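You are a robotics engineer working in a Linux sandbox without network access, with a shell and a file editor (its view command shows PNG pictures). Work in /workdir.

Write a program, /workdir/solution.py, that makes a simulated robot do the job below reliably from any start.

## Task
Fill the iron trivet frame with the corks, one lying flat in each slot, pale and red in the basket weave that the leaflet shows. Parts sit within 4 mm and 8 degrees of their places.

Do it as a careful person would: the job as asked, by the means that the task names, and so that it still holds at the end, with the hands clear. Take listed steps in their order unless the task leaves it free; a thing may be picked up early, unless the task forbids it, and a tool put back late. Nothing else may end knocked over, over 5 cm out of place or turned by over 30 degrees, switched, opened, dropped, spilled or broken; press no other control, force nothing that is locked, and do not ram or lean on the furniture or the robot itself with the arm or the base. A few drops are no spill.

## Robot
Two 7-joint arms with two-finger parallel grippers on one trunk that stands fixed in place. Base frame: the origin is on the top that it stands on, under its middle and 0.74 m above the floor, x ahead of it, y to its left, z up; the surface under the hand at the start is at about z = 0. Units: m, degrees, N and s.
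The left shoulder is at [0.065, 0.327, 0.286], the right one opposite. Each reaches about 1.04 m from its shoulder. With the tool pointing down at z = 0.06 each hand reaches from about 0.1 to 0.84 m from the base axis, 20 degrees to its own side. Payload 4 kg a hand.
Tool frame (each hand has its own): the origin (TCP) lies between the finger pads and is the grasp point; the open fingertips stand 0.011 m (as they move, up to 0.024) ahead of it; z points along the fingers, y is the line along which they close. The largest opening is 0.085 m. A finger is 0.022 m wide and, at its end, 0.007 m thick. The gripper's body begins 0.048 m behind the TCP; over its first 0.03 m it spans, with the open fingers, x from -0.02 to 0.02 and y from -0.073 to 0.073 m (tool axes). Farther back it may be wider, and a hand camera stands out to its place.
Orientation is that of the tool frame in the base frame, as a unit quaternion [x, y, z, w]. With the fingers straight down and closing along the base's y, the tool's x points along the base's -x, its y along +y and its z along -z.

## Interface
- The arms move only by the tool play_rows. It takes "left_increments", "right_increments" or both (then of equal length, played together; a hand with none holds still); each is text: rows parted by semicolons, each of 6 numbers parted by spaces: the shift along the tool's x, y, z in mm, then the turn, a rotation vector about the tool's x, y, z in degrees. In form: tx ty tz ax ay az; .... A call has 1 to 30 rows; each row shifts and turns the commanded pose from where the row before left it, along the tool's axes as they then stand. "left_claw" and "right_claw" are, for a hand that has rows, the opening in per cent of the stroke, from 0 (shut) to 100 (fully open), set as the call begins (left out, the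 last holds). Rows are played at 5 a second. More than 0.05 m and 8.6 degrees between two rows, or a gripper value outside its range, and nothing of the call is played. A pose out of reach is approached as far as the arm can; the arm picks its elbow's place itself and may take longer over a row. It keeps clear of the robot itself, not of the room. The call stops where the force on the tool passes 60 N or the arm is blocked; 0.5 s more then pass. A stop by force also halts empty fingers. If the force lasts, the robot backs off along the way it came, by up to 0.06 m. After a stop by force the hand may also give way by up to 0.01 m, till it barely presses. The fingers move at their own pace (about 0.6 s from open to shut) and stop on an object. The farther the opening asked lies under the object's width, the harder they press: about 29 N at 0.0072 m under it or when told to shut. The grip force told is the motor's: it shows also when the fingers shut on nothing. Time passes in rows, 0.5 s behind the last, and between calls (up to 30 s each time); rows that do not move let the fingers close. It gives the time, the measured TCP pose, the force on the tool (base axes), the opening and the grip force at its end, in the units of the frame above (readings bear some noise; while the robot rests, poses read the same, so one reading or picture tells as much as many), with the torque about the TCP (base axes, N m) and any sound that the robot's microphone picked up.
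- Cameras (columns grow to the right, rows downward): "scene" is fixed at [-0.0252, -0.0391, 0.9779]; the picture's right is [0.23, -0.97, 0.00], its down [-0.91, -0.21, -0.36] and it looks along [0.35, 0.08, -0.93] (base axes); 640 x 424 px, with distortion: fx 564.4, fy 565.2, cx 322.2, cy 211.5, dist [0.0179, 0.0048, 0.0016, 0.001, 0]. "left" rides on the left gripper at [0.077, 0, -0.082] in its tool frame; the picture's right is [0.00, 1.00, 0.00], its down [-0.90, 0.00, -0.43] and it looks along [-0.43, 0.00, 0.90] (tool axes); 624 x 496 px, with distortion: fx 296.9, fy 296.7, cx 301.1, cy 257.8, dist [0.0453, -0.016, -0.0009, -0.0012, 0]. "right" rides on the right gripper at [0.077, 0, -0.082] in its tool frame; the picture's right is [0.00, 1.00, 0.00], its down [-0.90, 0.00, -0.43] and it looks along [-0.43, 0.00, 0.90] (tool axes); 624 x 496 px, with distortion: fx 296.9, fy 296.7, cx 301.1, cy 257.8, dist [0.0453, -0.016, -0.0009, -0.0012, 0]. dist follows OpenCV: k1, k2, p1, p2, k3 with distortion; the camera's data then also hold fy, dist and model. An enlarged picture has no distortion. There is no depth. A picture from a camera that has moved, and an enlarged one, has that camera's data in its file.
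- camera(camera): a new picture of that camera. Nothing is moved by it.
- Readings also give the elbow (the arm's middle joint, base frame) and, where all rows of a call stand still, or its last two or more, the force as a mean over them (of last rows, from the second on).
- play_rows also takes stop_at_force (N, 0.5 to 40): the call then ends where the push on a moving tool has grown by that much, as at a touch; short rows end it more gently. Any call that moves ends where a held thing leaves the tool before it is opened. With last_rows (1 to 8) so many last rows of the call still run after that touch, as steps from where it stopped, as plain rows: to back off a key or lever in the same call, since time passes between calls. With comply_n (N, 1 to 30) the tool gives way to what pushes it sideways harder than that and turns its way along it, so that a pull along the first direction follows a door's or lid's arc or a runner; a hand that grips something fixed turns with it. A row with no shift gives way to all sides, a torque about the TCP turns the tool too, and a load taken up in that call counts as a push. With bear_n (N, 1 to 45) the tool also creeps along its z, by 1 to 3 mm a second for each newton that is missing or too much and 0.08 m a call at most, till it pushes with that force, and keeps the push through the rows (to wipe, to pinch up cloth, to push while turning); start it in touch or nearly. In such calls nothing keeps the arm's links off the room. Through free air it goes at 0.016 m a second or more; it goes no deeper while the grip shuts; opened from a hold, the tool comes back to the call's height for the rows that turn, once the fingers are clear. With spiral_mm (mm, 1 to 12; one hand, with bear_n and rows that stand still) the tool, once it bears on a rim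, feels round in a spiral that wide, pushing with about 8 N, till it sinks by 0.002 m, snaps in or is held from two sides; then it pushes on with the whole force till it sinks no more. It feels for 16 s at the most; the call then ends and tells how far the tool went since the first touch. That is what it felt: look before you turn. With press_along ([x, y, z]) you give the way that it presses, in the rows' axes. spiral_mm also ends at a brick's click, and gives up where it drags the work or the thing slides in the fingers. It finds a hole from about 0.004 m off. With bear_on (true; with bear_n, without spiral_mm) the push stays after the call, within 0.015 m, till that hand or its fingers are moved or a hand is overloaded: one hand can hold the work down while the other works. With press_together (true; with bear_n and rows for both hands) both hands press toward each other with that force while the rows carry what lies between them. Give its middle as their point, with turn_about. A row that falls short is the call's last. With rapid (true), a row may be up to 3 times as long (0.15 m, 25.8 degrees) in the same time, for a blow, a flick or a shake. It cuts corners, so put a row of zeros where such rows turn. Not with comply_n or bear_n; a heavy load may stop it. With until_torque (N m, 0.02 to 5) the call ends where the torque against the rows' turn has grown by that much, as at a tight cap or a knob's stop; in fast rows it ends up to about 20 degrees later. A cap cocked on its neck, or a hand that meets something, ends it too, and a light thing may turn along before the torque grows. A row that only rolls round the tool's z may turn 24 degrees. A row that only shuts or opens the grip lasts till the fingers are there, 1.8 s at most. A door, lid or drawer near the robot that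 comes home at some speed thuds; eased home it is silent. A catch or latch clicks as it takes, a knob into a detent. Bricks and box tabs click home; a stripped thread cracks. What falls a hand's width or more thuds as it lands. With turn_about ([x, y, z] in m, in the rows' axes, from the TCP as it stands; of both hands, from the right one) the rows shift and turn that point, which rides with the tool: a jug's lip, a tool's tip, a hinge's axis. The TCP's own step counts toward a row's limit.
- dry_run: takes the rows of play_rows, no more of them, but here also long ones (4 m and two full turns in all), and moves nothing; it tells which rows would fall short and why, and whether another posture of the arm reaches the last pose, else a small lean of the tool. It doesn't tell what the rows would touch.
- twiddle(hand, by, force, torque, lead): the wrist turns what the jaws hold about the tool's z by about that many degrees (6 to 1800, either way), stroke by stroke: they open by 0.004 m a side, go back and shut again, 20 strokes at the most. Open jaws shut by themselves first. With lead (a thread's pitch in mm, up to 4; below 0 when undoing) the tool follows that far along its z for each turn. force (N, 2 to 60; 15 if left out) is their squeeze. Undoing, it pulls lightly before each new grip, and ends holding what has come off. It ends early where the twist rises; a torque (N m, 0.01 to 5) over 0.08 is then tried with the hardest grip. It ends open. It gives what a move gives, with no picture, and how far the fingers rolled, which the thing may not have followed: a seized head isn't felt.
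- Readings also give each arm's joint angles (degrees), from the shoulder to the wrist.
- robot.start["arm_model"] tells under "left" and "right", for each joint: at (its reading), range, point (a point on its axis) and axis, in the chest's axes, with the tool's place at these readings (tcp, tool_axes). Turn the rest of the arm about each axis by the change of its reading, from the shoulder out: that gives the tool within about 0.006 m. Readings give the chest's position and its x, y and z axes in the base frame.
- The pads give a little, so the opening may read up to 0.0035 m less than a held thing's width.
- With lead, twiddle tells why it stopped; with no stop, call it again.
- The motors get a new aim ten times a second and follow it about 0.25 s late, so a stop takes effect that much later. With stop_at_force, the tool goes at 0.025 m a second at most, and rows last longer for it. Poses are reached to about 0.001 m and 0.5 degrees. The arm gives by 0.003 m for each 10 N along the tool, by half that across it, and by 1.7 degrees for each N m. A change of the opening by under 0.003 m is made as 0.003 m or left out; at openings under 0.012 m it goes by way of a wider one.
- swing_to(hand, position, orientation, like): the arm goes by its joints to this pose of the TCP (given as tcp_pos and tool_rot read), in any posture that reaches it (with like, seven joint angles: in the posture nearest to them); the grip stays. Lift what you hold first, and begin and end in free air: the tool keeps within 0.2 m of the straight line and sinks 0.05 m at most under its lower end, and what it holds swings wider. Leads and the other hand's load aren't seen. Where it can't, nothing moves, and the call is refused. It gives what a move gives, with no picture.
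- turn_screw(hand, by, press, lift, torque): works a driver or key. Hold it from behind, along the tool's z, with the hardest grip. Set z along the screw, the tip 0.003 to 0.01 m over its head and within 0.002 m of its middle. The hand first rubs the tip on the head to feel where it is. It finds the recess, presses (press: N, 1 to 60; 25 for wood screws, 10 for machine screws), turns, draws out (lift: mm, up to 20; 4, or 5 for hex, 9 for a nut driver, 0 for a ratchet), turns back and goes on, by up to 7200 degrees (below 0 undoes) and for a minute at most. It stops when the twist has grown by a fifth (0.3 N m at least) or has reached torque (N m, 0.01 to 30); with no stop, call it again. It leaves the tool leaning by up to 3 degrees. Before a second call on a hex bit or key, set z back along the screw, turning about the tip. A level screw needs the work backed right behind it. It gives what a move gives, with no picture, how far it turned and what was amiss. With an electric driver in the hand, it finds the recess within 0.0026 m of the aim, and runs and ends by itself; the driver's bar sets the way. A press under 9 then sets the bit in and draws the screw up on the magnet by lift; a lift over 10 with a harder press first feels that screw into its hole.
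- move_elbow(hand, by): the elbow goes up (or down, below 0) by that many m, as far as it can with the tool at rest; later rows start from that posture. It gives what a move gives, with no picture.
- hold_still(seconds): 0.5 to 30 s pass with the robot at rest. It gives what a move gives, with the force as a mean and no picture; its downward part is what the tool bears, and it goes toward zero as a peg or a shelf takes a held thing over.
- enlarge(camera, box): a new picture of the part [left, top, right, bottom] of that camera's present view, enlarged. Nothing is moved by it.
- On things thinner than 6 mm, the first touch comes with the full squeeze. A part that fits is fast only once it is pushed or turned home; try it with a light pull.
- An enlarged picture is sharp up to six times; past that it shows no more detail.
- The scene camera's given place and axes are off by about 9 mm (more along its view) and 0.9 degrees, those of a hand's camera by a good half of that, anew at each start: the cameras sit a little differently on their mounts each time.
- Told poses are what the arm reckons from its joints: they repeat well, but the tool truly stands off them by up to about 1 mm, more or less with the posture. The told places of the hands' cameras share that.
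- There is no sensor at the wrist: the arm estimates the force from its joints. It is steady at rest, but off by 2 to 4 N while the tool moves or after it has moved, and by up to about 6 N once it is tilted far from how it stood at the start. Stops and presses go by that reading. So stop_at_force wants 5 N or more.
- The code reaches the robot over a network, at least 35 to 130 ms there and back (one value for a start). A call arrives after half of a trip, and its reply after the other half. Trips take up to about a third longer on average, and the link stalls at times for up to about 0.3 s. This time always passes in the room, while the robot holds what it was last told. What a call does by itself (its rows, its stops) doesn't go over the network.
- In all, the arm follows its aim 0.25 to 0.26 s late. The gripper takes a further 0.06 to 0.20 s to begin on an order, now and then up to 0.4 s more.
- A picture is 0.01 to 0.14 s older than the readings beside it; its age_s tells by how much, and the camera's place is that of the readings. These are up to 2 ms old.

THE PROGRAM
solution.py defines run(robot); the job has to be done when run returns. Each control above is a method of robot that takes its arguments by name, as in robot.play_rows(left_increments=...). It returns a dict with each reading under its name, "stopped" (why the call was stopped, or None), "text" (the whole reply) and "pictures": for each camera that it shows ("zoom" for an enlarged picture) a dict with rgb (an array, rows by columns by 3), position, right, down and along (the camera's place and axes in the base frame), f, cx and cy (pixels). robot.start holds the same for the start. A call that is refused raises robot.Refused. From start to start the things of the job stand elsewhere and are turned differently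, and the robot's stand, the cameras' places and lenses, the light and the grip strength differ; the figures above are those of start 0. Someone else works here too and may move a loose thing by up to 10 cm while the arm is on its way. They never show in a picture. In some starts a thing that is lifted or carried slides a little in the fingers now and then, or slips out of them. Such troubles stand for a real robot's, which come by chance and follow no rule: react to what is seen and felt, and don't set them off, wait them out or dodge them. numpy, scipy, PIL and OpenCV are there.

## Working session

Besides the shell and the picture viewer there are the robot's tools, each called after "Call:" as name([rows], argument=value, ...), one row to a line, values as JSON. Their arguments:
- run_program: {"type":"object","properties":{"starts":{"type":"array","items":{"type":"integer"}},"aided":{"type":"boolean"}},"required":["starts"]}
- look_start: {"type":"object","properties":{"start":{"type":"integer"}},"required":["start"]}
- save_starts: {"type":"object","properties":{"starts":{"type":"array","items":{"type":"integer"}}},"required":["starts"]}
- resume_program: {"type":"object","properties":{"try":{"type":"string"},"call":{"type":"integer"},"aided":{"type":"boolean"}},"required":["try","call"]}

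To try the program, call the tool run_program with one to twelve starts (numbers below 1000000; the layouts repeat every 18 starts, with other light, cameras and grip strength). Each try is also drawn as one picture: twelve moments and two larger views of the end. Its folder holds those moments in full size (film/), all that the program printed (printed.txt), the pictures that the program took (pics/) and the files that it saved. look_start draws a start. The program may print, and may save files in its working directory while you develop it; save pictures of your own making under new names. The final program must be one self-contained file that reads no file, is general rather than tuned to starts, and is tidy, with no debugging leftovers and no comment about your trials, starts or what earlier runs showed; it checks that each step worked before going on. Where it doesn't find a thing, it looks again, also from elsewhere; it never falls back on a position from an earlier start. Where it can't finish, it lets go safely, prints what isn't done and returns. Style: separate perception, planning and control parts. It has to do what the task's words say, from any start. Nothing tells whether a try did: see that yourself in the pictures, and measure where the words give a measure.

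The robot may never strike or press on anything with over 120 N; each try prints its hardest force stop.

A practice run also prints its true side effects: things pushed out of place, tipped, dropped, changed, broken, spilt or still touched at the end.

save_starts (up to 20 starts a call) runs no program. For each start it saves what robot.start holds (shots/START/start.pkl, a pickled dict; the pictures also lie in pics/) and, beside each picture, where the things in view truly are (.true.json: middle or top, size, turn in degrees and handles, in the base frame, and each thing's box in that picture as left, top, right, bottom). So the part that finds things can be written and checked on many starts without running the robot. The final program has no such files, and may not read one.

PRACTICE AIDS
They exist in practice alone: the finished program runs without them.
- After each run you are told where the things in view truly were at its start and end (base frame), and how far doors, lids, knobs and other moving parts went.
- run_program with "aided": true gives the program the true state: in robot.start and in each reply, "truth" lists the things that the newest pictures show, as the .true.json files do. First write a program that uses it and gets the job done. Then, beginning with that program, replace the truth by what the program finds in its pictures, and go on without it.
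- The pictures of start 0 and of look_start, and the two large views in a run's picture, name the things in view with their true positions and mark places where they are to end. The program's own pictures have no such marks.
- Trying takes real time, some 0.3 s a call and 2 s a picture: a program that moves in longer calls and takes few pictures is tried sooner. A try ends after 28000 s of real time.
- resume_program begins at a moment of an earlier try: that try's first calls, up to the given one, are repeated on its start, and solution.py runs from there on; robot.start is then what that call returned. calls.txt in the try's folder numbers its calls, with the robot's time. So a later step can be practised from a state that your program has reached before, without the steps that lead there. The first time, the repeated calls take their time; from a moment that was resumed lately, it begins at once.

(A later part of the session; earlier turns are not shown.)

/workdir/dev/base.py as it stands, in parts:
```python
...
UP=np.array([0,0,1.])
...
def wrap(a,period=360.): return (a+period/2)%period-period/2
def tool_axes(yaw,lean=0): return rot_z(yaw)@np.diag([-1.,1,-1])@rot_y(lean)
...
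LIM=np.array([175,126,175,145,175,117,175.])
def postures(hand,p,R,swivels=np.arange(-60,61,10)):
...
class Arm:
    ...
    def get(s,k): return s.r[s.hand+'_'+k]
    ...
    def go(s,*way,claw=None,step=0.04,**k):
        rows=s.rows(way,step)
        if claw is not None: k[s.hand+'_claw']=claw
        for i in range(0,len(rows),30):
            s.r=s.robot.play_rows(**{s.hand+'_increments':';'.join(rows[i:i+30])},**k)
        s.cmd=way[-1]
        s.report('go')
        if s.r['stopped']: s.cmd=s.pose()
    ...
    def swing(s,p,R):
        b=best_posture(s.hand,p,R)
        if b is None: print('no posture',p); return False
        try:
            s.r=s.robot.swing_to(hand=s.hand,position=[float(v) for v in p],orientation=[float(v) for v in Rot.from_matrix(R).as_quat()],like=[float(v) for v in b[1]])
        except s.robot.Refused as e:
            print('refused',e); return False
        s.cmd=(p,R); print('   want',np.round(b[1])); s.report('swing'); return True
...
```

```bash
cd /workdir; head -12 runs/004_start8/printed.txt | cut -c1-170; python3 -c "
import pickle,numpy as np,cv2
P=pickle.load(open('runs/004_start8/pics.pkl','rb'))
print(len(P),[p['hand'][0] for p in P])
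ims=[cv2.resize(p['rgb'],(416,330),interpolation=cv2.INTER_AREA) for p in P]
ims+=[ims[0]*0]*(20-len(ims))
cv2.imwrite('my/t.png',np.vstack([np.hstack(ims[i:i+4]) for i in range(0,12,4)])[:,:,::-1])
"
```

```text
   want [-137.    7. -109.  104.    7.   78.  116.]
swing left t 3.5 err mm [ 0.5 -0.3  0.2] deg [0.   0.   0.16] q [-119.7, 10.7, -94.8, 102.4, 11.0, 78.7, 112.6] F [-0.7, -2.0, 1.2] w 0.0853 0.0 None
   want [ 42.  46.   0.  72. -16.  82. 144.]
swing right t 5.4 err mm [-0.   0.6 -0.2] deg [-0.25 -0.04 -0.06] q [39.9, 46.0, -3.3, 71.5, -14.2, 81.7, 141.7] F [-1.9, -0.6, -0.2] w 0.0853 0.0 None
go right t 6.1 err mm [0.1 0.4 0.2] deg [-0.25 -0.04 -0.06] q [39.9, 45.9, -3.3, 71.6, -14.2, 81.6, 141.7] F [-2.0, -0.7, -0.1] w 0.0853 0.0 None
   want [ 53.  35.   0.  95.  -5.  53. 130.]
swing right t 8.4 err mm [-0.5  0.3  0.4] deg [-0.01 -0.3  -0.23] q [52.0, 35.2, -1.1, 94.9, -4.0, 52.8, 129.3] F [-0.6, 0.3, -0.1] w 0.0853 0.0 None
go right t 9.1 err mm [-0.3  0.1 -0.1] deg [-0.12 -0.19 -0.22] q [52.0, 35.3, -1.1, 94.8, -4.0, 52.9, 129.4] F [-1.1, 1.0, -0.4] w 0.0853 0.1 None
   want [ 48.  31.   0. 103. -14.  47.  96.]
swing right t 11.7 err mm [0.6 0.3 0.1] deg [ 0.23  0.09 -0.11] q [47.9, 30.5, -0.1, 102.8, -14.0, 46.9, 96.6] F [-1.0, 0.0, -2.1] w 0.0853 0.1 None
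go right t 12.4 err mm [ 0.3  0.3 -0.2] deg [ 0.24  0.09 -0.  ] q [47.9, 30.6, -0.1, 102.8, -14.0, 46.9, 96.6] F [-1.1, 0.0, -2.1] w 0.0853 0.1 None
   want [ 38.  21.   0. 129. -57.  23. 104.]
18 ['r', 'r', 'r', 'r', 'r', 'r', 'r', 'r', 'r', 'l', 'l', 'l', 'l', 'l', 'l', 'l', 'l', 'l']
```

View /workdir/my/t.png

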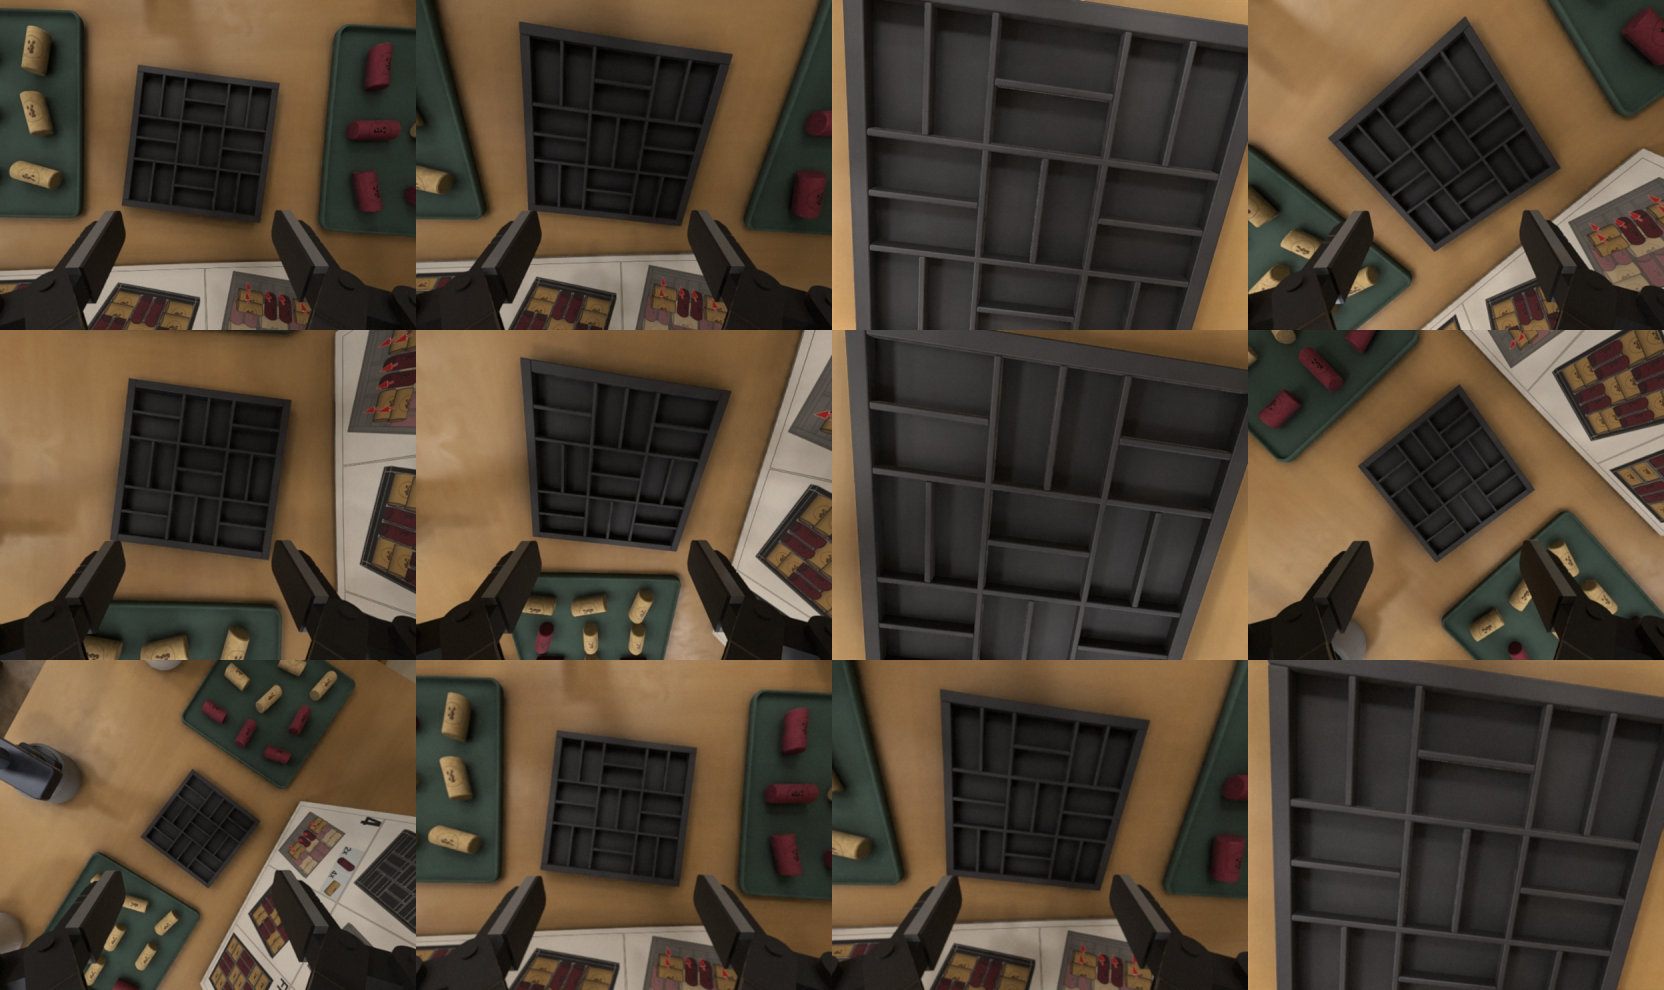

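```bash
cd /workdir; cat > dev/vis0.py <<'EOF'
import numpy as np, cv2, pickle
from scipy.spatial.transform import Rotation as Rot
from scipy.optimize import least_squares
from scipy.ndimage import map_coordinates, gaussian_filter1d
def rot_z(d): return Rot.from_euler('z',d,degrees=True).as_matrix()
class View:
    def __init__(s,pic,mount=np.zeros(6)):
        s.pic=pic; s.rgb=pic['rgb']; s.f=np.array([pic['f'],pic.get('fy',pic['f'])]); s.c=np.array([pic['cx'],pic['cy']])
        s.dist=np.array(pic.get('dist',np.zeros(5)),float)
        U,_,Vt=np.linalg.svd(np.c_[pic['right'],pic['down'],pic['along']]); s.R0=U@Vt; s.p0=np.array(pic['position'])
        s.set(mount)
        s.img=s.rgb.astype(np.float32)
    def set(s,m):
        s.p=s.p0+s.R0@m[:3]; s.R=s.R0@Rot.from_rotvec(m[3:]).as_matrix()
    def project(s,P):
        c=(P-s.p)@s.R; z=np.maximum(c[...,2],1e-3); x=c[...,0]/z; y=c[...,1]/z
        r2=np.minimum(x*x+y*y,2.5); k1,k2,p1,p2,k3=s.dist
        g=1+r2*(k1+r2*(k2+r2*k3))
        return np.stack([x*g+2*p1*x*y+p2*(r2+2*x*x),y*g+p1*(r2+2*y*y)+2*p2*x*y],-1)*s.f+s.c
    def sample(s,uv):
        uv=uv.astype(np.float32)
        return cv2.remap(s.img,uv[...,0],uv[...,1],cv2.INTER_LINEAR,borderMode=cv2.BORDER_REPLICATE)
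def outline(view,fr,half=0.084,top=0.019,n=40):
    R=rot_z(fr[2]); P=[];T=[];N=[]
    for k in range(4):
        Q=R@rot_z(90*k); nrm=Q[:,0]; t=Q[:,1]; mid=np.array([fr[0],fr[1],0])+half*nrm
        z=top if (view.p-mid)@nrm<0 else 0
        P.append(mid+np.linspace(-.93,.93,n)[:,None]*half*t+[0,0,z]); T+= [t]*n; N+=[nrm]*n
    return np.vstack(P),np.array(T),np.array(N)
def edges(view,P,T,N,reach):
    uv=view.project(P); t=view.project(P+1e-3*T)-uv; t/=np.linalg.norm(t,axis=1)[:,None]
    n=np.c_[t[:,1],-t[:,0]]; n*=np.sign(((view.project(P+1e-3*N)-uv)*n).sum(1))[:,None]
    s=np.arange(-reach-2,reach+2.01,0.5)
    g=sum(view.sample((uv+a*t)[:,None]+s[None,:,None]*n[:,None]) for a in (-1,0,1))/3
    g=g[...,0]*0.6+g[...,1]*0.4
    d=gaussian_filter1d(g,1.5,axis=1,order=1)
    i=d[:,4:-4].argmax(1)+4; r=np.arange(len(i))
    a,b,c=d[r,i-1],d[r,i],d[r,i+1]
    off=s[i]+0.5*np.clip(0.5*(a-c)/np.minimum(a-2*b+c,-1e-6),-1,1)
    h,w=view.rgb.shape[:2]
    ok=(b>3)&(uv[:,0]>4)&(uv[:,0]<w-4)&(uv[:,1]>4)&(uv[:,1]<h-4)
    return uv+off[:,None]*n,n,ok
EOF
cat > dev/t1.py <<'EOF'
from vis0 import *
np.set_printoptions(precision=2,suppress=True,linewidth=150)
P=pickle.load(open('../runs/004_start8/pics.pkl','rb'))
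res={}
for hand in ('right','left'):
  for free in (0,1):
    V=[View(p) for p in P if p['hand']==hand and 'dist' in p]
    x=np.r_[np.zeros(6),0.3,0.055,-8,0.084,0.019]
    for reach in (14,6,3,2):
        obs=[]
        for v in V:
            v.set(x[:6]); o=outline(v,x[6:9],x[9],x[10]); e=edges(v,*o,reach); obs.append((e[0],e[1],e[2]&(o[0][:,2]>0.01)))
        def f(x,split=False):
            r=[]
            for v,(uv,n,ok) in zip(V,obs):
                v.set(x[:6]); r.append(((v.project(outline(v,x[6:9],x[9],x[10])[0])-uv)*n).sum(1)[ok])
            if split: return r
            return np.concatenate(r+[x[:3]/0.005,x[3:6]/0.01,[(x[9]-0.084)*(1 if free else 1e6),(x[10]-0.019)*1e6]])
        x=least_squares(f,x,loss='soft_l1',f_scale=0.3,x_scale=[1e-3]*8+[1,1e-3,1e-3]).x
    print(hand,'mount mm',x[:3]*1e3,'deg',np.degrees(x[3:6]),'frame',x[6:8]*1e3,x[8],x[9:]*1e3,[ (len(r),round(float(np.median(np.abs(r))),2)) for r in f(x,True)])
    res[hand]=x
pickle.dump(res,open('cal8.pkl','wb'))
# rectified views at various heights to measure the dividers
for hand in ('right','left'):
  x=res[hand]
  for p in P:
    if p['hand']!=hand or 'dist' in p: continue
    v=View(p,x[:6]); R=rot_z(x[8]); u=np.arange(-90,90,0.1)*1e-3
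    for ax in (0,1):
        G=np.zeros((20,len(u),3)); G[...,ax]=u; G[...,1-ax]=np.linspace(0.008,0.018,20)[:,None]; G[...,2]=0.013
        g=v.sample(v.project(G@R.T+[x[6],x[7],0])).mean((0,2))
        d=gaussian_filter1d(g,3,order=1)
        from scipy.signal import find_peaks
        i=find_peaks(np.abs(d),height=0.5)[0]
        cam=(v.p-[x[6],x[7],0])@R
        print(hand,ax,'cam',cam[[ax,2]]*1e3,' '.join('%s%.1f'%('^' if d[k]>0 else 'v',u[k]*1e3) for k in i))
EOF
cd dev; python3 t1.py
```

```text
right mount mm [ 1.37 -1.15  3.12] deg [-0.77  0.13  0.25] frame [300.98  55.68] -7.6423370780360305 [84. 19.] [(133, 0.25), (159, 0.17), (160, 0.06), (144, 0.1), (158, 0.1), (160, 0.13), (160, 0.09)]
right mount mm [ 1.37 -1.1   2.96] deg [-0.76  0.13  0.26] frame [300.98  55.68] -7.644255953174311 [84.07 19.  ] [(133, 0.24), (159, 0.16), (160, 0.06), (144, 0.1), (158, 0.09), (160, 0.14), (160, 0.09)]
left mount mm [-0.97 -0.71  2.82] deg [ 0.5  -0.04  0.2 ] frame [300.92  55.29] -7.304869265155095 [84. 19.] [(141, 0.16), (155, 0.14), (160, 0.13), (155, 0.16), (160, 0.12), (159, 0.12), (157, 0.12)]
left mount mm [-0.97 -0.77  3.04] deg [ 0.5  -0.04  0.2 ] frame [300.92  55.29] -7.306266846893452 [83.91 19.  ] [(141, 0.17), (155, 0.14), (160, 0.13), (155, 0.15), (160, 0.12), (159, 0.12), (157, 0.12)]
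right 0 cam [-43.97 203.54] v-85.3 v-77.5 v-75.7 ^-68.3 ^-53.4 v-52.5 v-51.1 v-49.9 ^-42.4 ^-27.5 ^-26.5 v-25.7 v-23.7 ^-17.3 ^26.9 v27.8 v29.8 v49.1 ^53.7 v54.6 v56.6
right 1 cam [ -5.11 203.54] v-86.7 v-79.0 ^-75.1 ^-72.5 ^-69.2 ^-28.2 v-27.3 v-25.6 v-24.2 ^-1.7 v-0.7 v1.4 ^24.0 ^25.4 v26.2 v28.2 ^78.9 v79.8 ^87.0
right 0 cam [ -7.39 205.45] v-88.7 v-86.2 v-78.4 ^-66.9 ^-54.3 v-51.7 v-50.4 ^-27.6 v-25.2 v-23.8 ^25.8 v26.7 v28.3 v49.7 ^52.5 v53.4 v55.0 v75.2 ^79.2 ^87.3
right 1 cam [ 63.22 205.45] ^-30.4 v-27.8 ^-23.4 ^-21.5 ^-17.0 ^-3.8 v-1.2 ^2.1 ^22.9 v25.6 ^75.6 ^76.6 v77.2 v83.8 ^84.6 ^87.5 ^88.8
left 0 cam [-43.04 203.48] v-85.2 v-77.5 v-75.5 ^-68.7 ^-67.8 ^-53.3 v-52.4 v-51.0 v-49.8 ^-48.4 ^-27.4 ^-26.5 v-25.6 v-23.8 v23.5 ^26.8 v27.9 v29.6 v49.0 ^53.5 v54.6
left 1 cam [ -7.79 203.48] v-86.4 v-78.7 ^-73.4 ^-69.3 ^-27.9 v-26.9 v-25.4 v-24.0 ^-18.0 ^-1.6 v-0.3 v1.6 ^7.4 ^25.5 v26.4 v28.3 ^33.1 v74.8 ^78.8 v79.9 ^87.0
left 0 cam [  8.34 205.52] v-87.2 v-79.5 ^-68.1 ^-55.5 v-52.9 ^-28.8 v-26.2 v-24.2 ^-23.0 ^24.6 v25.5 v27.5 ^51.3 v52.3 v54.2 v74.8 ^78.0 ^86.2
left 1 cam [-63.04 205.52] v-85.7 v-84.5 v-76.8 v-75.7 ^-73.4 ^-70.2 ^-25.9 v-25.0 v-23.3 ^-18.9 v-2.2 ^0.8 v1.8 v3.5 v23.3 ^27.4 v28.4 v30.3
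```

```bash
cd /workdir/dev; cat > t2.py <<'EOF'
from vis0 import *
import matplotlib; matplotlib.use('Agg'); import matplotlib.pyplot as plt
P=pickle.load(open('../runs/004_start8/pics.pkl','rb')); res=pickle.load(open('cal8.pkl','rb'))
fig,A=plt.subplots(2,1,figsize=(16,8))
for hand in ('right','left'):
  x=res[hand]
  for p in P:
    if p['hand']!=hand or 'dist' in p: continue
    v=View(p,x[:6]); R=rot_z(x[8]); u=np.arange(-90,90,0.1)*1e-3
    for ax in (0,1):
        G=np.zeros((20,len(u),3)); G[...,ax]=u; G[...,1-ax]=np.linspace(0.008,0.018,20)[:,None]; G[...,2]=0.019
        g=v.sample(v.project(G@R.T+[x[6],x[7],0])).mean((0,2))
        cam=(v.p-[x[6],x[7],0])@R
        A[ax].plot(u*1e3,g,label='%.0f'%(cam[ax]*1e3)); A[ax].set_ylim(15,80); A[ax].set_xticks(np.arange(-90,91,5)); A[ax].grid(True); A[ax].legend()
plt.tight_layout(); plt.savefig('../my/t.png')
EOF
python3 t2.py 2>&1 | tail -1
```

```text
ModuleNotFoundError: No module named 'matplotlib'
```

```bash
cd /workdir/dev; cat > t2.py <<'EOF'
from vis0 import *
P=pickle.load(open('../runs/004_start8/pics.pkl','rb')); res=pickle.load(open('cal8.pkl','rb'))
rows=[]
for ax in (0,1):
 for hand in ('right','left'):
  x=res[hand]
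  for p in P:
    if p['hand']!=hand or 'dist' in p: continue
    v=View(p,x[:6]); R=rot_z(x[8]); u=np.arange(-90,90,0.1)*1e-3
    G=np.zeros((50,len(u),3)); G[...,ax]=u; G[...,1-ax]=np.linspace(0.008,0.018,50)[:,None]; G[...,2]=0.019
    g=np.clip(v.sample(v.project(G@R.T+[x[6],x[7],0]))*3,0,255).astype(np.uint8)
    cam=(v.p-[x[6],x[7],0])@R
    cv2.putText(g,'%.0f'%(cam[ax]*1e3),(750,40),0,0.6,(255,255,0))
    rows.append(g)
 r=np.full((30,len(u),3),255,np.uint8)
 for k in range(-90,90):
    cv2.line(r,((k+90)*10,0),((k+90)*10,12 if k%5==0 else 5),(0,0,0))
    if k%5==0: cv2.putText(r,str(k),((k+90)*10-10,26),0,0.4,(0,0,0))
 rows.append(r)
cv2.imwrite('../my/t.png',np.vstack(rows)[:,:,::-1])
EOF
python3 t2.py
```

```text
(no output)
```

View /workdir/my/t.png

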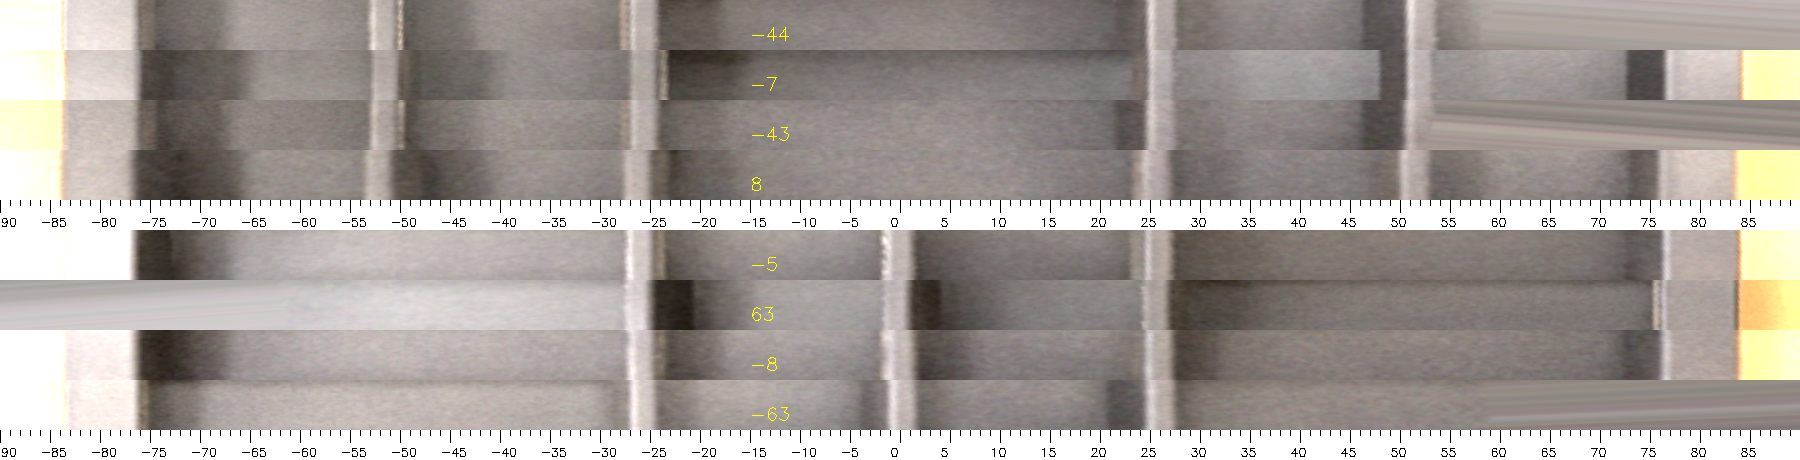

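```bash
cd /workdir; cat > dev/exp2.py <<'EOF'
def slots(fr):
    out=[]
    for row in (-1,0,1):
        for col in (-1,0,1):
            pale=(row+col)%2==0
            for s in (-1,1):
                loc=np.array([col*0.052+(0 if pale else s*0.013),row*0.052+(s*0.013 if pale else 0),0.022])
                out.append(('pale' if pale else 'red',rot_z(fr[2])@loc+[fr[0],fr[1],0],fr[2]+(0 if pale else 90)))
    return out
def pcost(hand,p,R):
    best=None
    for s,f1,f2,q,E in postures(hand,p,R,np.arange(-40,41,20)):
        if f1 or f2: continue
        mg=LIM-np.abs(q)
        if mg[3]<2.5 or np.delete(mg,3).min()<10: continue
        c=abs(s)/30+np.maximum(0,35-np.delete(mg,3)).sum()/15+max(0,6-mg[3])/3+max(0,22-q[5])/10
        if best is None or c<best[0]: best=(c,q)
    return best
def options(hand,c,ang,d,leans,lc):
    out=[]
    for flip in (0,180):
        for lean in leans:
            yaw=wrap(ang-90+flip); R=tool_axes(yaw,lean); p=c-(0.022-d)*R[:,2]
            b=pcost(hand,p,R); b2=pcost(hand,p+[0,0,0.07],R)
            if b is None or b2 is None: continue
            out.append((b[0]+abs(lean)*lc*(2 if lean<0 else 1)+max(0,abs(yaw)-110)/15,yaw,lean,b[1]))
    return sorted(out,key=lambda o:o[0])
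def run(robot):
    T=robot.start['truth']
    fr=[t for t in T if 'frame' in t['name']][0]; fr=(*fr['centre'][:2],fr['yaw'])
    corks=[('pale' if 'pale' in t['name'] else 'red',np.array(t['centre']),t['yaw']+90) for t in T if 'cork' in t['name']]
    A={h:Arm(robot,h) for h in ('left','right')}; pics=[]
    def park(h):
        sg=1 if h=='left' else -1
        A[h].swing(np.array([0.36,0.50*sg,0.28]),tool_axes(110*sg,0))
    def shot(tag,a,**k):
        p=a.shot(**k); p['tag']=tag; p['truth']=None; pics.append(p)
    park('left'); cur='right'
    for k,(col,sc,sa) in enumerate(slots(fr)):
        cand=[]
        for i,(cc,c,ang) in enumerate(corks):
            if cc!=col: continue
            for h in A:
                if (h=='left')!=(c[1]>fr[1]): continue
                for o in options(h,c,ang,0,(-20,-10,0,10,20,30,38,45),0.03)[:3]:
                    cand.append((o[0]+(5 if h!=cur else 0),i,h,o))
        if not cand: print('no cork',k); continue
        _,i,h,(_,yaw,lean,q)=min(cand,key=lambda o:o[0]); cc,c,ang=corks.pop(i); a=A[h]
        if h!=cur: park(cur); cur=h
        d=(0,-0.002,0.002)[k%3]
        print('=== slot',k,col,sc.round(4),sa,'cork',c,'yaw',yaw,'lean',lean,'d',d)
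        R=tool_axes(yaw,lean); p=c-(0.022-d)*R[:,2]
        if not a.swing(p+0.07*UP,R): continue
        a.go((p+0.07*UP,R),claw=69); shot(f'{k} hover',a)
        a.go((p+0.012*UP,R),(p,R),step=0.015)
        a.go((p,R),claw=44)
        a.go((p+0.04*UP,R),step=0.02); shot(f'{k} lifted',a)
        done=False
        for _,y2,l2,q2 in options(h,sc,sa,d,(-10,0,10,20,30),0.1):
            R2=tool_axes(y2,l2); p2=sc-(0.022-d)*R2[:,2]
            for turn in sorted((wrap(y2-yaw),wrap(y2-yaw)-360*np.sign(wrap(y2-yaw))),key=abs):
                way=[]
                for t in (0.25,0.5,0.75,1):
                    Rt=tool_axes(yaw+turn*t,lean+(l2-lean)*t); ct=c+(sc-c)*t; ct[2]=0.056
                    way.append((ct-(0.022-d)*Rt[:,2],Rt))
                rr=robot.dry_run(**{h+'_increments':';'.join(a.rows(way+[(p2,R2)],0.08,30))})
                print('  dry',y2,l2,turn,rr['text'][:150])
                if 'every row' in rr['text']: done=True; break
            if done: break
        if not done: print('no way'); break
        a.go(*way,step=0.03); shot(f'{k} over',a); shot(f'{k} overzoom',a,box=[200,230,400,390])
        z=max(0.0225,0.0305+d)-0.022
        a.go((p2+(z+0.008)*UP,R2),(p2+z*UP,R2),step=0.01); shot(f'{k} low',a)
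        a.go((p2+z*UP,R2),claw=61)
        a.go((p2+0.07*UP,R2)); shot(f'{k} after',a)
        tr=robot.camera(camera='scene')['truth']
        near=min((t for t in tr if 'cork' in t['name']),key=lambda t:np.linalg.norm(np.array(t['centre'])-sc))
        print('RESULT',k,np.round((np.array(near['centre'])-sc)*1e3,1),wrap(near['yaw']+90-sa,180),near['tilt'],[ (t['centre'],t['yaw']) for t in tr if 'frame' in t['name']])
    park(cur)
    pickle.dump(pics,open('pics.pkl','wb'))
    print('\n'*3+'.'*1500)
EOF
cat dev/base.py dev/exp2.py > solution.py
```

```text
(no output)
```

Call:
run_program(starts=[8], aided=true)

```text
start 8: the program ran to its end; ended at 346 s after 272 calls; force stops 0; side effects: none; picture: runs/005_start8/film.png
truly, at the start (base frame, m): iron trivet frame middle [0.3, 0.055, 0.01], turned -8.0 degrees; pale cork middle [0.218, 0.34, 0.016], turned 79.0 degrees; pale cork middle [0.333, -0.214, 0.016], turned -3.0 degrees; wine-dyed cork middle [0.212, 0.264, 0.016], turned 86.0 degrees; wine-dyed cork middle [0.356, 0.254, 0.016], turned 101.0 degrees; pale cork middle [0.295, 0.411, 0.016], turned 95.0 degrees; pale cork middle [0.264, -0.136, 0.016], turned 103.0 degrees; wine-dyed cork middle [0.223, 0.416, 0.016], turned 77.0 degrees; wine-dyed cork middle [0.284, 0.259, 0.016], turned -1.0 degrees; pale cork middle [0.289, 0.335, 0.016], turned -18.0 degrees; pale cork middle [0.259, -0.288, 0.016], turned -1.0 degrees; wine-dyed cork middle [0.187, -0.286, 0.016], turned 87.0 degrees; wine-dyed cork middle [0.331, -0.29, 0.016], turned 92.0 degrees; pale cork middle [0.261, -0.212, 0.016], turned -1.0 degrees; pale cork middle [0.367, 0.406, 0.016], turned -12.0 degrees; wine-dyed cork middle [0.189, -0.21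, 0.016], turned -16.0 degrees
truly, at the end (base frame, m): iron trivet frame middle [0.3, 0.055, 0.01], turned -8.0 degrees; pale cork middle [0.257, 0.126, 0.02], turned 82.0 degrees; pale cork middle [0.243, 0.023, 0.02], turned -98.0 degrees; wine-dyed cork middle [0.295, 0.109, 0.02], turned 172.0 degrees; wine-dyed cork middle [0.262, 0.061, 0.02], turned 172.0 degrees; pale cork middle [0.253, 0.1, 0.02], turned -98.0 degrees; pale cork middle [0.241, -0.001, 0.02], turned 82.0 degrees; wine-dyed cork middle [0.365, 0.047, 0.02], turned -8.0 degrees; wine-dyed cork middle [0.339, 0.05, 0.02], turned 172.0 degrees; pale cork middle [0.302, 0.069, 0.02], turned 82.0 degrees; pale cork middle [0.346, 0.01, 0.02], turned 82.0 degrees; wine-dyed cork middle [0.237, 0.064, 0.02], turned -8.0 degrees; wine-dyed cork middle [0.281, 0.005, 0.02], turned -8.0 degrees; pale cork middle [0.342, -0.016, 0.02], turned 82.0 degrees; pale cork middle [0.298, 0.042, 0.02], turned -98.0 degrees; wine-dyed cork middle [0.307, 0.001, 0.02], turned 172.0 degrees
.4, 39.0, 140.2, -0.2, 34.2, -134.9] F [0.2, 2.0, 0.6] w 0.046 43.3 None
  dry -8.0 0 86.0 every row is in reach
go left t 328.0 err mm [ 0.5 -0.1  0.2] deg [ 0.13  0.22 -0.26] q [81.3, 33.4, 52.9, 128.8, -44.6, 38.7, -167.6] F [-1.0, 1.2, -1.3] w 0.046 43.3 None
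go left t 329.2 err mm [-0.3  0.6 -0.2] deg [0.02 0.23 0.2 ] q [79.7, 37.4, 51.5, 130.1, -52.6, 36.9, -160.6] F [-0.3, 1.2, 1.7] w 0.046 43.0 None
go left t 330.7 err mm [-0.2  0.7  0. ] deg [0.02 0.23 0.2 ] q [79.7, 37.4, 51.5, 130.1, -52.6, 37.0, -160.6] F [-0.2, 1.1, 1.7] w 0.0515 0.1 None
go left t 331.7 err mm [ 0.   0.5 -0.6] deg [-0.11  0.12  0.2 ] q [91.8, 34.0, 69.2, 127.1, -44.0, 48.9, -166.2] F [-0.9, 1.3, -0.7] w 0.0515 0.0 None
RESULT 14 [ 0.6  0.7 -2. ] 0.0 90 [([0.3, 0.055, 0.01], -8.0)]
no cork 15
no cork 16
no cork 17
   want [-30.   7.   0. 104.   0.  69. 100.]
swing left t 345.9 err mm [0.4 0.  0. ] deg [-0.25  0.04  0.2 ] q [-29.1, 7.2, 0.9, 104.0, -0.3, 69.0, 99.9] F [1.0, 1.3, -0.7] w 0.0515 0.0 None



............................................................................................................................................................................................................................................................................................................................................................................................................................................................................................................................................................................................................................................................................................................................................................................................................................................................................................................................................................................................................................................................................................................................................................................................................................................................................................................................................................................................................................................................................................................................................................
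```

```bash
cd /workdir; d=$(ls -d runs/* | tail -1); grep '===\|RESULT\|dry\|no \|refused' $d/printed.txt | cut -c1-200; sed -n 3,16p $d/printed.txt | cut -c1-200
```

```text
=== slot 0 pale [ 0.2395 -0.0021  0.022 ] -8.0 cork [ 0.264 -0.136  0.016] yaw -77.0 lean -10 d 0
  dry -98.0 0 -21.0 every row is in reach
RESULT 0 [ 1.5  1.1 -2. ] 0.0 90 [([0.3, 0.055, 0.01], -8.0)]
=== slot 1 pale [0.2431 0.0236 0.022 ] -8.0 cork [ 0.333 -0.214  0.016] yaw -3.0 lean 0 d -0.002
  dry -98.0 0 -95.0 every row is in reach
RESULT 1 [-0.1 -0.6 -2. ] 0.0 90 [([0.3, 0.055, 0.01], -8.0)]
=== slot 2 red [0.2799 0.0053 0.022 ] 82.0 cork [ 0.331 -0.29   0.016] yaw 92.0 lean 10 d 0.002
  dry -8.0 0 -100.0 right hand would fall short: row 4, 5 (row 4: the arm would meet the robot's body; short by 0.004 m and 1.0 degrees; another posture of the arm reache
  dry -8.0 0 260.0 every row is in reach
RESULT 2 [ 1.1 -0.3 -2. ] 0.0 90 [([0.3, 0.055, 0.01], -8.0)]
=== slot 3 red [0.3056 0.0017 0.022 ] 82.0 cork [ 0.189 -0.21   0.016] yaw -16.0 lean 30 d 0
  dry -8.0 0 8.0 every row is in reach
RESULT 3 [ 1.4 -0.7 -2. ] 0.0 90 [([0.3, 0.055, 0.01], -8.0)]
=== slot 4 pale [ 0.3424 -0.0166  0.022 ] -8.0 cork [ 0.261 -0.212  0.016] yaw -1.0 lean 10 d -0.002
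  dry -98.0 0 -97.0 every row is in reach
RESULT 4 [-0.4  0.6 -2. ] 0.0 90 [([0.3, 0.055, 0.01], -8.0)]
=== slot 5 pale [0.3461 0.0091 0.022 ] -8.0 cork [ 0.259 -0.288  0.016] yaw -1.0 lean 20 d 0.002
  dry -98.0 0 -97.0 every row is in reach
RESULT 5 [-0.1  0.9 -2. ] 0.0 90 [([0.3, 0.055, 0.01], -8.0)]
=== slot 6 red [0.2356 0.064  0.022 ] 82.0 cork [ 0.187 -0.286  0.016] yaw 87.0 lean 38 d 0
  dry -8.0 0 -95.0 right hand would fall short: row 7, 8, 9 (row 7: the arm would meet the robot's body; short by 0.009 m and 3.0 degrees; another posture of the arm rea
  dry -8.0 0 265.0 right hand would fall short: row 3, 4, 5, 6, 7, 8, 9 (row 3: joint 4, 7 at its end (1 is at the shoulder); short by 0.02 m and 19.0 degrees; another p
  dry -8.0 10 -95.0 right hand would fall short: row 8, 9 (row 8: joint 7 at its end (1 is at the shoulder); short by 0.02 m and 6.0 degrees; another posture of the arm r
  dry -8.0 10 265.0 right hand would fall short: row 3, 4, 5, 6, 7, 8, 9, 10, 11 (row 3: joint 4, 7 at its end (1 is at the shoulder); short by 0.016 m and 15.0 degrees; 
  dry -8.0 -10 -95.0 right hand would fall short: row 7, 8, 9 (row 7: the arm would meet the robot's body; short by 0.026 m and 8.0 degrees; another posture of the arm rea
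  dry -8.0 -10 265.0 right hand would fall short: row 3, 4, 5, 6, 7 (row 3: joint 4, 7 at its end (1 is at the shoulder); short by 0.024 m and 22.0 degrees; another postur
  dry -8.0 20 -95.0 right hand would fall short: row 8, 9 (row 8: joint 6, 7 at its end (1 is at the shoulder); short by 0.013 m and 3.0 degrees; another posture of the a
  dry -8.0 20 265.0 right hand would fall short: row 3, 4, 5, 6, 7, 8, 9, 10, 11, 12, 13 (row 3: joint 4, 7 at its end (1 is at the shoulder); short by 0.016 m and 14.0 d
  dry -8.0 30 -95.0 right hand would fall short: row 8, 9 (row 8: joint 6, 7 at its end (1 is at the shoulder); short by 0.013 m and 3.0 degrees; another posture of the a
  dry -8.0 30 265.0 right hand would fall short: row 3, 4, 5, 6, 7, 8, 9, 10, 11, 12, 13 (row 3: joint 4, 7 at its end (1 is at the shoulder); short by 0.012 m and 11.0 d
  dry 172.0 0 85.0 every row is in reach
RESULT 6 [ 1.4 -0.  -2. ] 0.0 90 [([0.3, 0.055, 0.01], -8.0)]
=== slot 7 red [0.2614 0.0604 0.022 ] 82.0 cork [0.356 0.254 0.016] yaw -79.0 lean 10 d -0.002
  dry -8.0 0 71.0 every row is in reach
RESULT 7 [ 0.6  0.6 -2. ] 0.0 90 [([0.3, 0.055, 0.01], -8.0)]
=== slot 8 pale [0.2982 0.0421 0.022 ] -8.0 cork [0.367 0.406 0.016] yaw -12.0 lean 0 d 0.002
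  dry -98.0 0 -86.0 every row is in reach
RESULT 8 [-0.2 -0.1 -2. ] 0.0 90 [([0.3, 0.055, 0.01], -8.0)]
=== slot 9 pale [0.3018 0.0679 0.022 ] -8.0 cork [0.289 0.335 0.016] yaw -18.0 lean 10 d 0
  dry -98.0 0 -80.0 every row is in reach
RESULT 9 [ 0.2  1.1 -2. ] 0.0 90 [([0.3, 0.055, 0.01], -8.0)]
=== slot 10 red [0.3386 0.0496 0.022 ] 82.0 cork [0.284 0.259 0.016] yaw -1.0 lean 10 d -0.002
  dry -8.0 0 -7.0 every row is in reach
RESULT 10 [ 0.4  0.4 -2. ] 0.0 90 [([0.3, 0.055, 0.01], -8.0)]
=== slot 11 red [0.3644 0.046  0.022 ] 82.0 cork [0.223 0.416 0.016] yaw -103.0 lean -20 d 0.002
  dry -8.0 0 95.0 left hand would fall short: row 2, 3, 4, 5, 6, 7, 8, 9 (row 2: joint 4 at its end (1 is at the shoulder); short by 0.044 m and 11.0 degrees; another p
  dry -8.0 0 -265.0 every row is in reach
RESULT 11 [ 0.6  1.  -2. ] 0.0 90 [([0.3, 0.055, 0.01], -8.0)]
=== slot 12 pale [0.2539 0.1009 0.022 ] -8.0 cork [0.295 0.411 0.016] yaw -85.0 lean -10 d 0
  dry -98.0 0 -13.0 every row is in reach
RESULT 12 [-0.9 -0.9 -2. ] 0.0 90 [([0.3, 0.055, 0.01], -8.0)]
=== slot 13 pale [0.2576 0.1266 0.022 ] -8.0 cork [0.218 0.34  0.016] yaw 79.0 lean 38 d -0.002
  dry -98.0 0 -177.0 every row is in reach
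RESULT 13 [-0.6 -0.6 -2. ] 0.0 90 [([0.3, 0.055, 0.01], -8.0)]
=== slot 14 red [0.2944 0.1083 0.022 ] 82.0 cork [0.212 0.264 0.016] yaw -94.0 lean 30 d 0.002
  dry -8.0 0 86.0 every row is in reach
RESULT 14 [ 0.6  0.7 -2. ] 0.0 90 [([0.3, 0.055, 0.01], -8.0)]
no cork 15
no cork 16
no cork 17
=== slot 0 pale [ 0.2395 -0.0021  0.022 ] -8.0 cork [ 0.264 -0.136  0.016] yaw -77.0 lean -10 d 0
   want [ 53.  21.   0. 127.  12.  39.  40.]
swing right t 10.4 err mm [ 0.1 -0.3  0.3] deg [ 0.15 -0.23  0.06] q [51.0, 20.6, -1.7, 127.5, 13.3, 38.9, 39.4] F [-1.1, 1.5, 0.5] w 0.0853 0.0 None
go right t 11.5 err mm [ 0.2 -0.2  0.3] deg [ 0.15 -0.23  0.06] q [51.0, 20.6, -1.7, 127.5, 13.3, 38.9, 39.5] F [-1.1, 1.5, 0.5] w 0.0592 0.0 None
go right t 13.1 err mm [ 0.4 -0.2 -0.1] deg [ 0.06 -0.16  0.05] q [53.3, 31.8, 1.3, 131.2, 17.5, 24.3, 34.3] F [-0.4, 0.6, 2.6] w 0.0592 0.1 None
go right t 14.6 err mm [ 0.3 -0.2 -0.1] deg [ 0.06 -0.16  0.05] q [53.3, 31.8, 1.3, 131.2, 17.5, 24.3, 34.3] F [-0.7, -0.3, 1.8] w 0.046 42.6 None
go right t 15.7 err mm [-0.  -0.1  0.3] deg [ 0.06 -0.16  0.05] q [51.4, 25.2, -1.4, 129.3, 15.5, 32.7, 36.7] F [-0.6, -0.5, -2.0] w 0.046 42.7 None
  dry -98.0 0 -21.0 every row is in reach
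go right t 18.0 err mm [ 0.1  0.4 -0.5] deg [ 0.1   0.24 -0.03] q [59.5, 29.3, -2.0, 118.3, 1.4, 32.3, 19.6] F [-0.3, -2.2, 0.6] w 0.046 43.1 None
go right t 19.3 err mm [-0.5 -0.3 -0.6] deg [ 0.1   0.24 -0.03] q [59.6, 32.8, -1.9, 119.5, 1.7, 27.7, 19.4] F [-1.7, 0.1, 1.6] w 0.046 43.3 None
go right t 20.3 err mm [-0.5 -0.4 -0.6] deg [ 0.1   0.24 -0.03] q [59.6, 32.8, -1.9, 119.6, 1.7, 27.7, 19.4] F [-1.6, 0.1, 1.6] w 0.0515 0.1 None
go right t 21.4 err mm [-0.3  0.   0.4] deg [ 0.1   0.24 -0.03] q [58.8, 24.8, -2.9, 116.3, 1.5, 38.9, 19.5] F [-1.9, -0.3, -2.0] w 0.0515 0.1 None
RESULT 0 [ 1.5  1.1 -2. ] 0.0 90 [([0.3, 0.055, 0.01], -8.0)]
=== slot 1 pale [0.2431 0.0236 0.022 ] -8.0 cork [ 0.333 -0.214  0.016] yaw -3.0 lean 0 d -0.002
```

```bash
cd /workdir; python3 -c "
import pickle,numpy as np,cv2
P={p['tag']:p for p in pickle.load(open('runs/005_start8/pics.pkl','rb'))}
ims=[cv2.resize(P[f'{k} {t}']['rgb'],(468,372),interpolation=cv2.INTER_AREA) for k in (6,9,13) for t in ('hover','over','low','after')]
cv2.imwrite('my/t.png',np.vstack([np.hstack(ims[i:i+4]) for i in range(0,12,4)])[:,:,::-1])
cv2.imwrite('my/t2.png',np.hstack([P['9 overzoom']['rgb'],P['14 overzoom']['rgb']])[:,:,::-1])
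"
```

```text
(no output)
```

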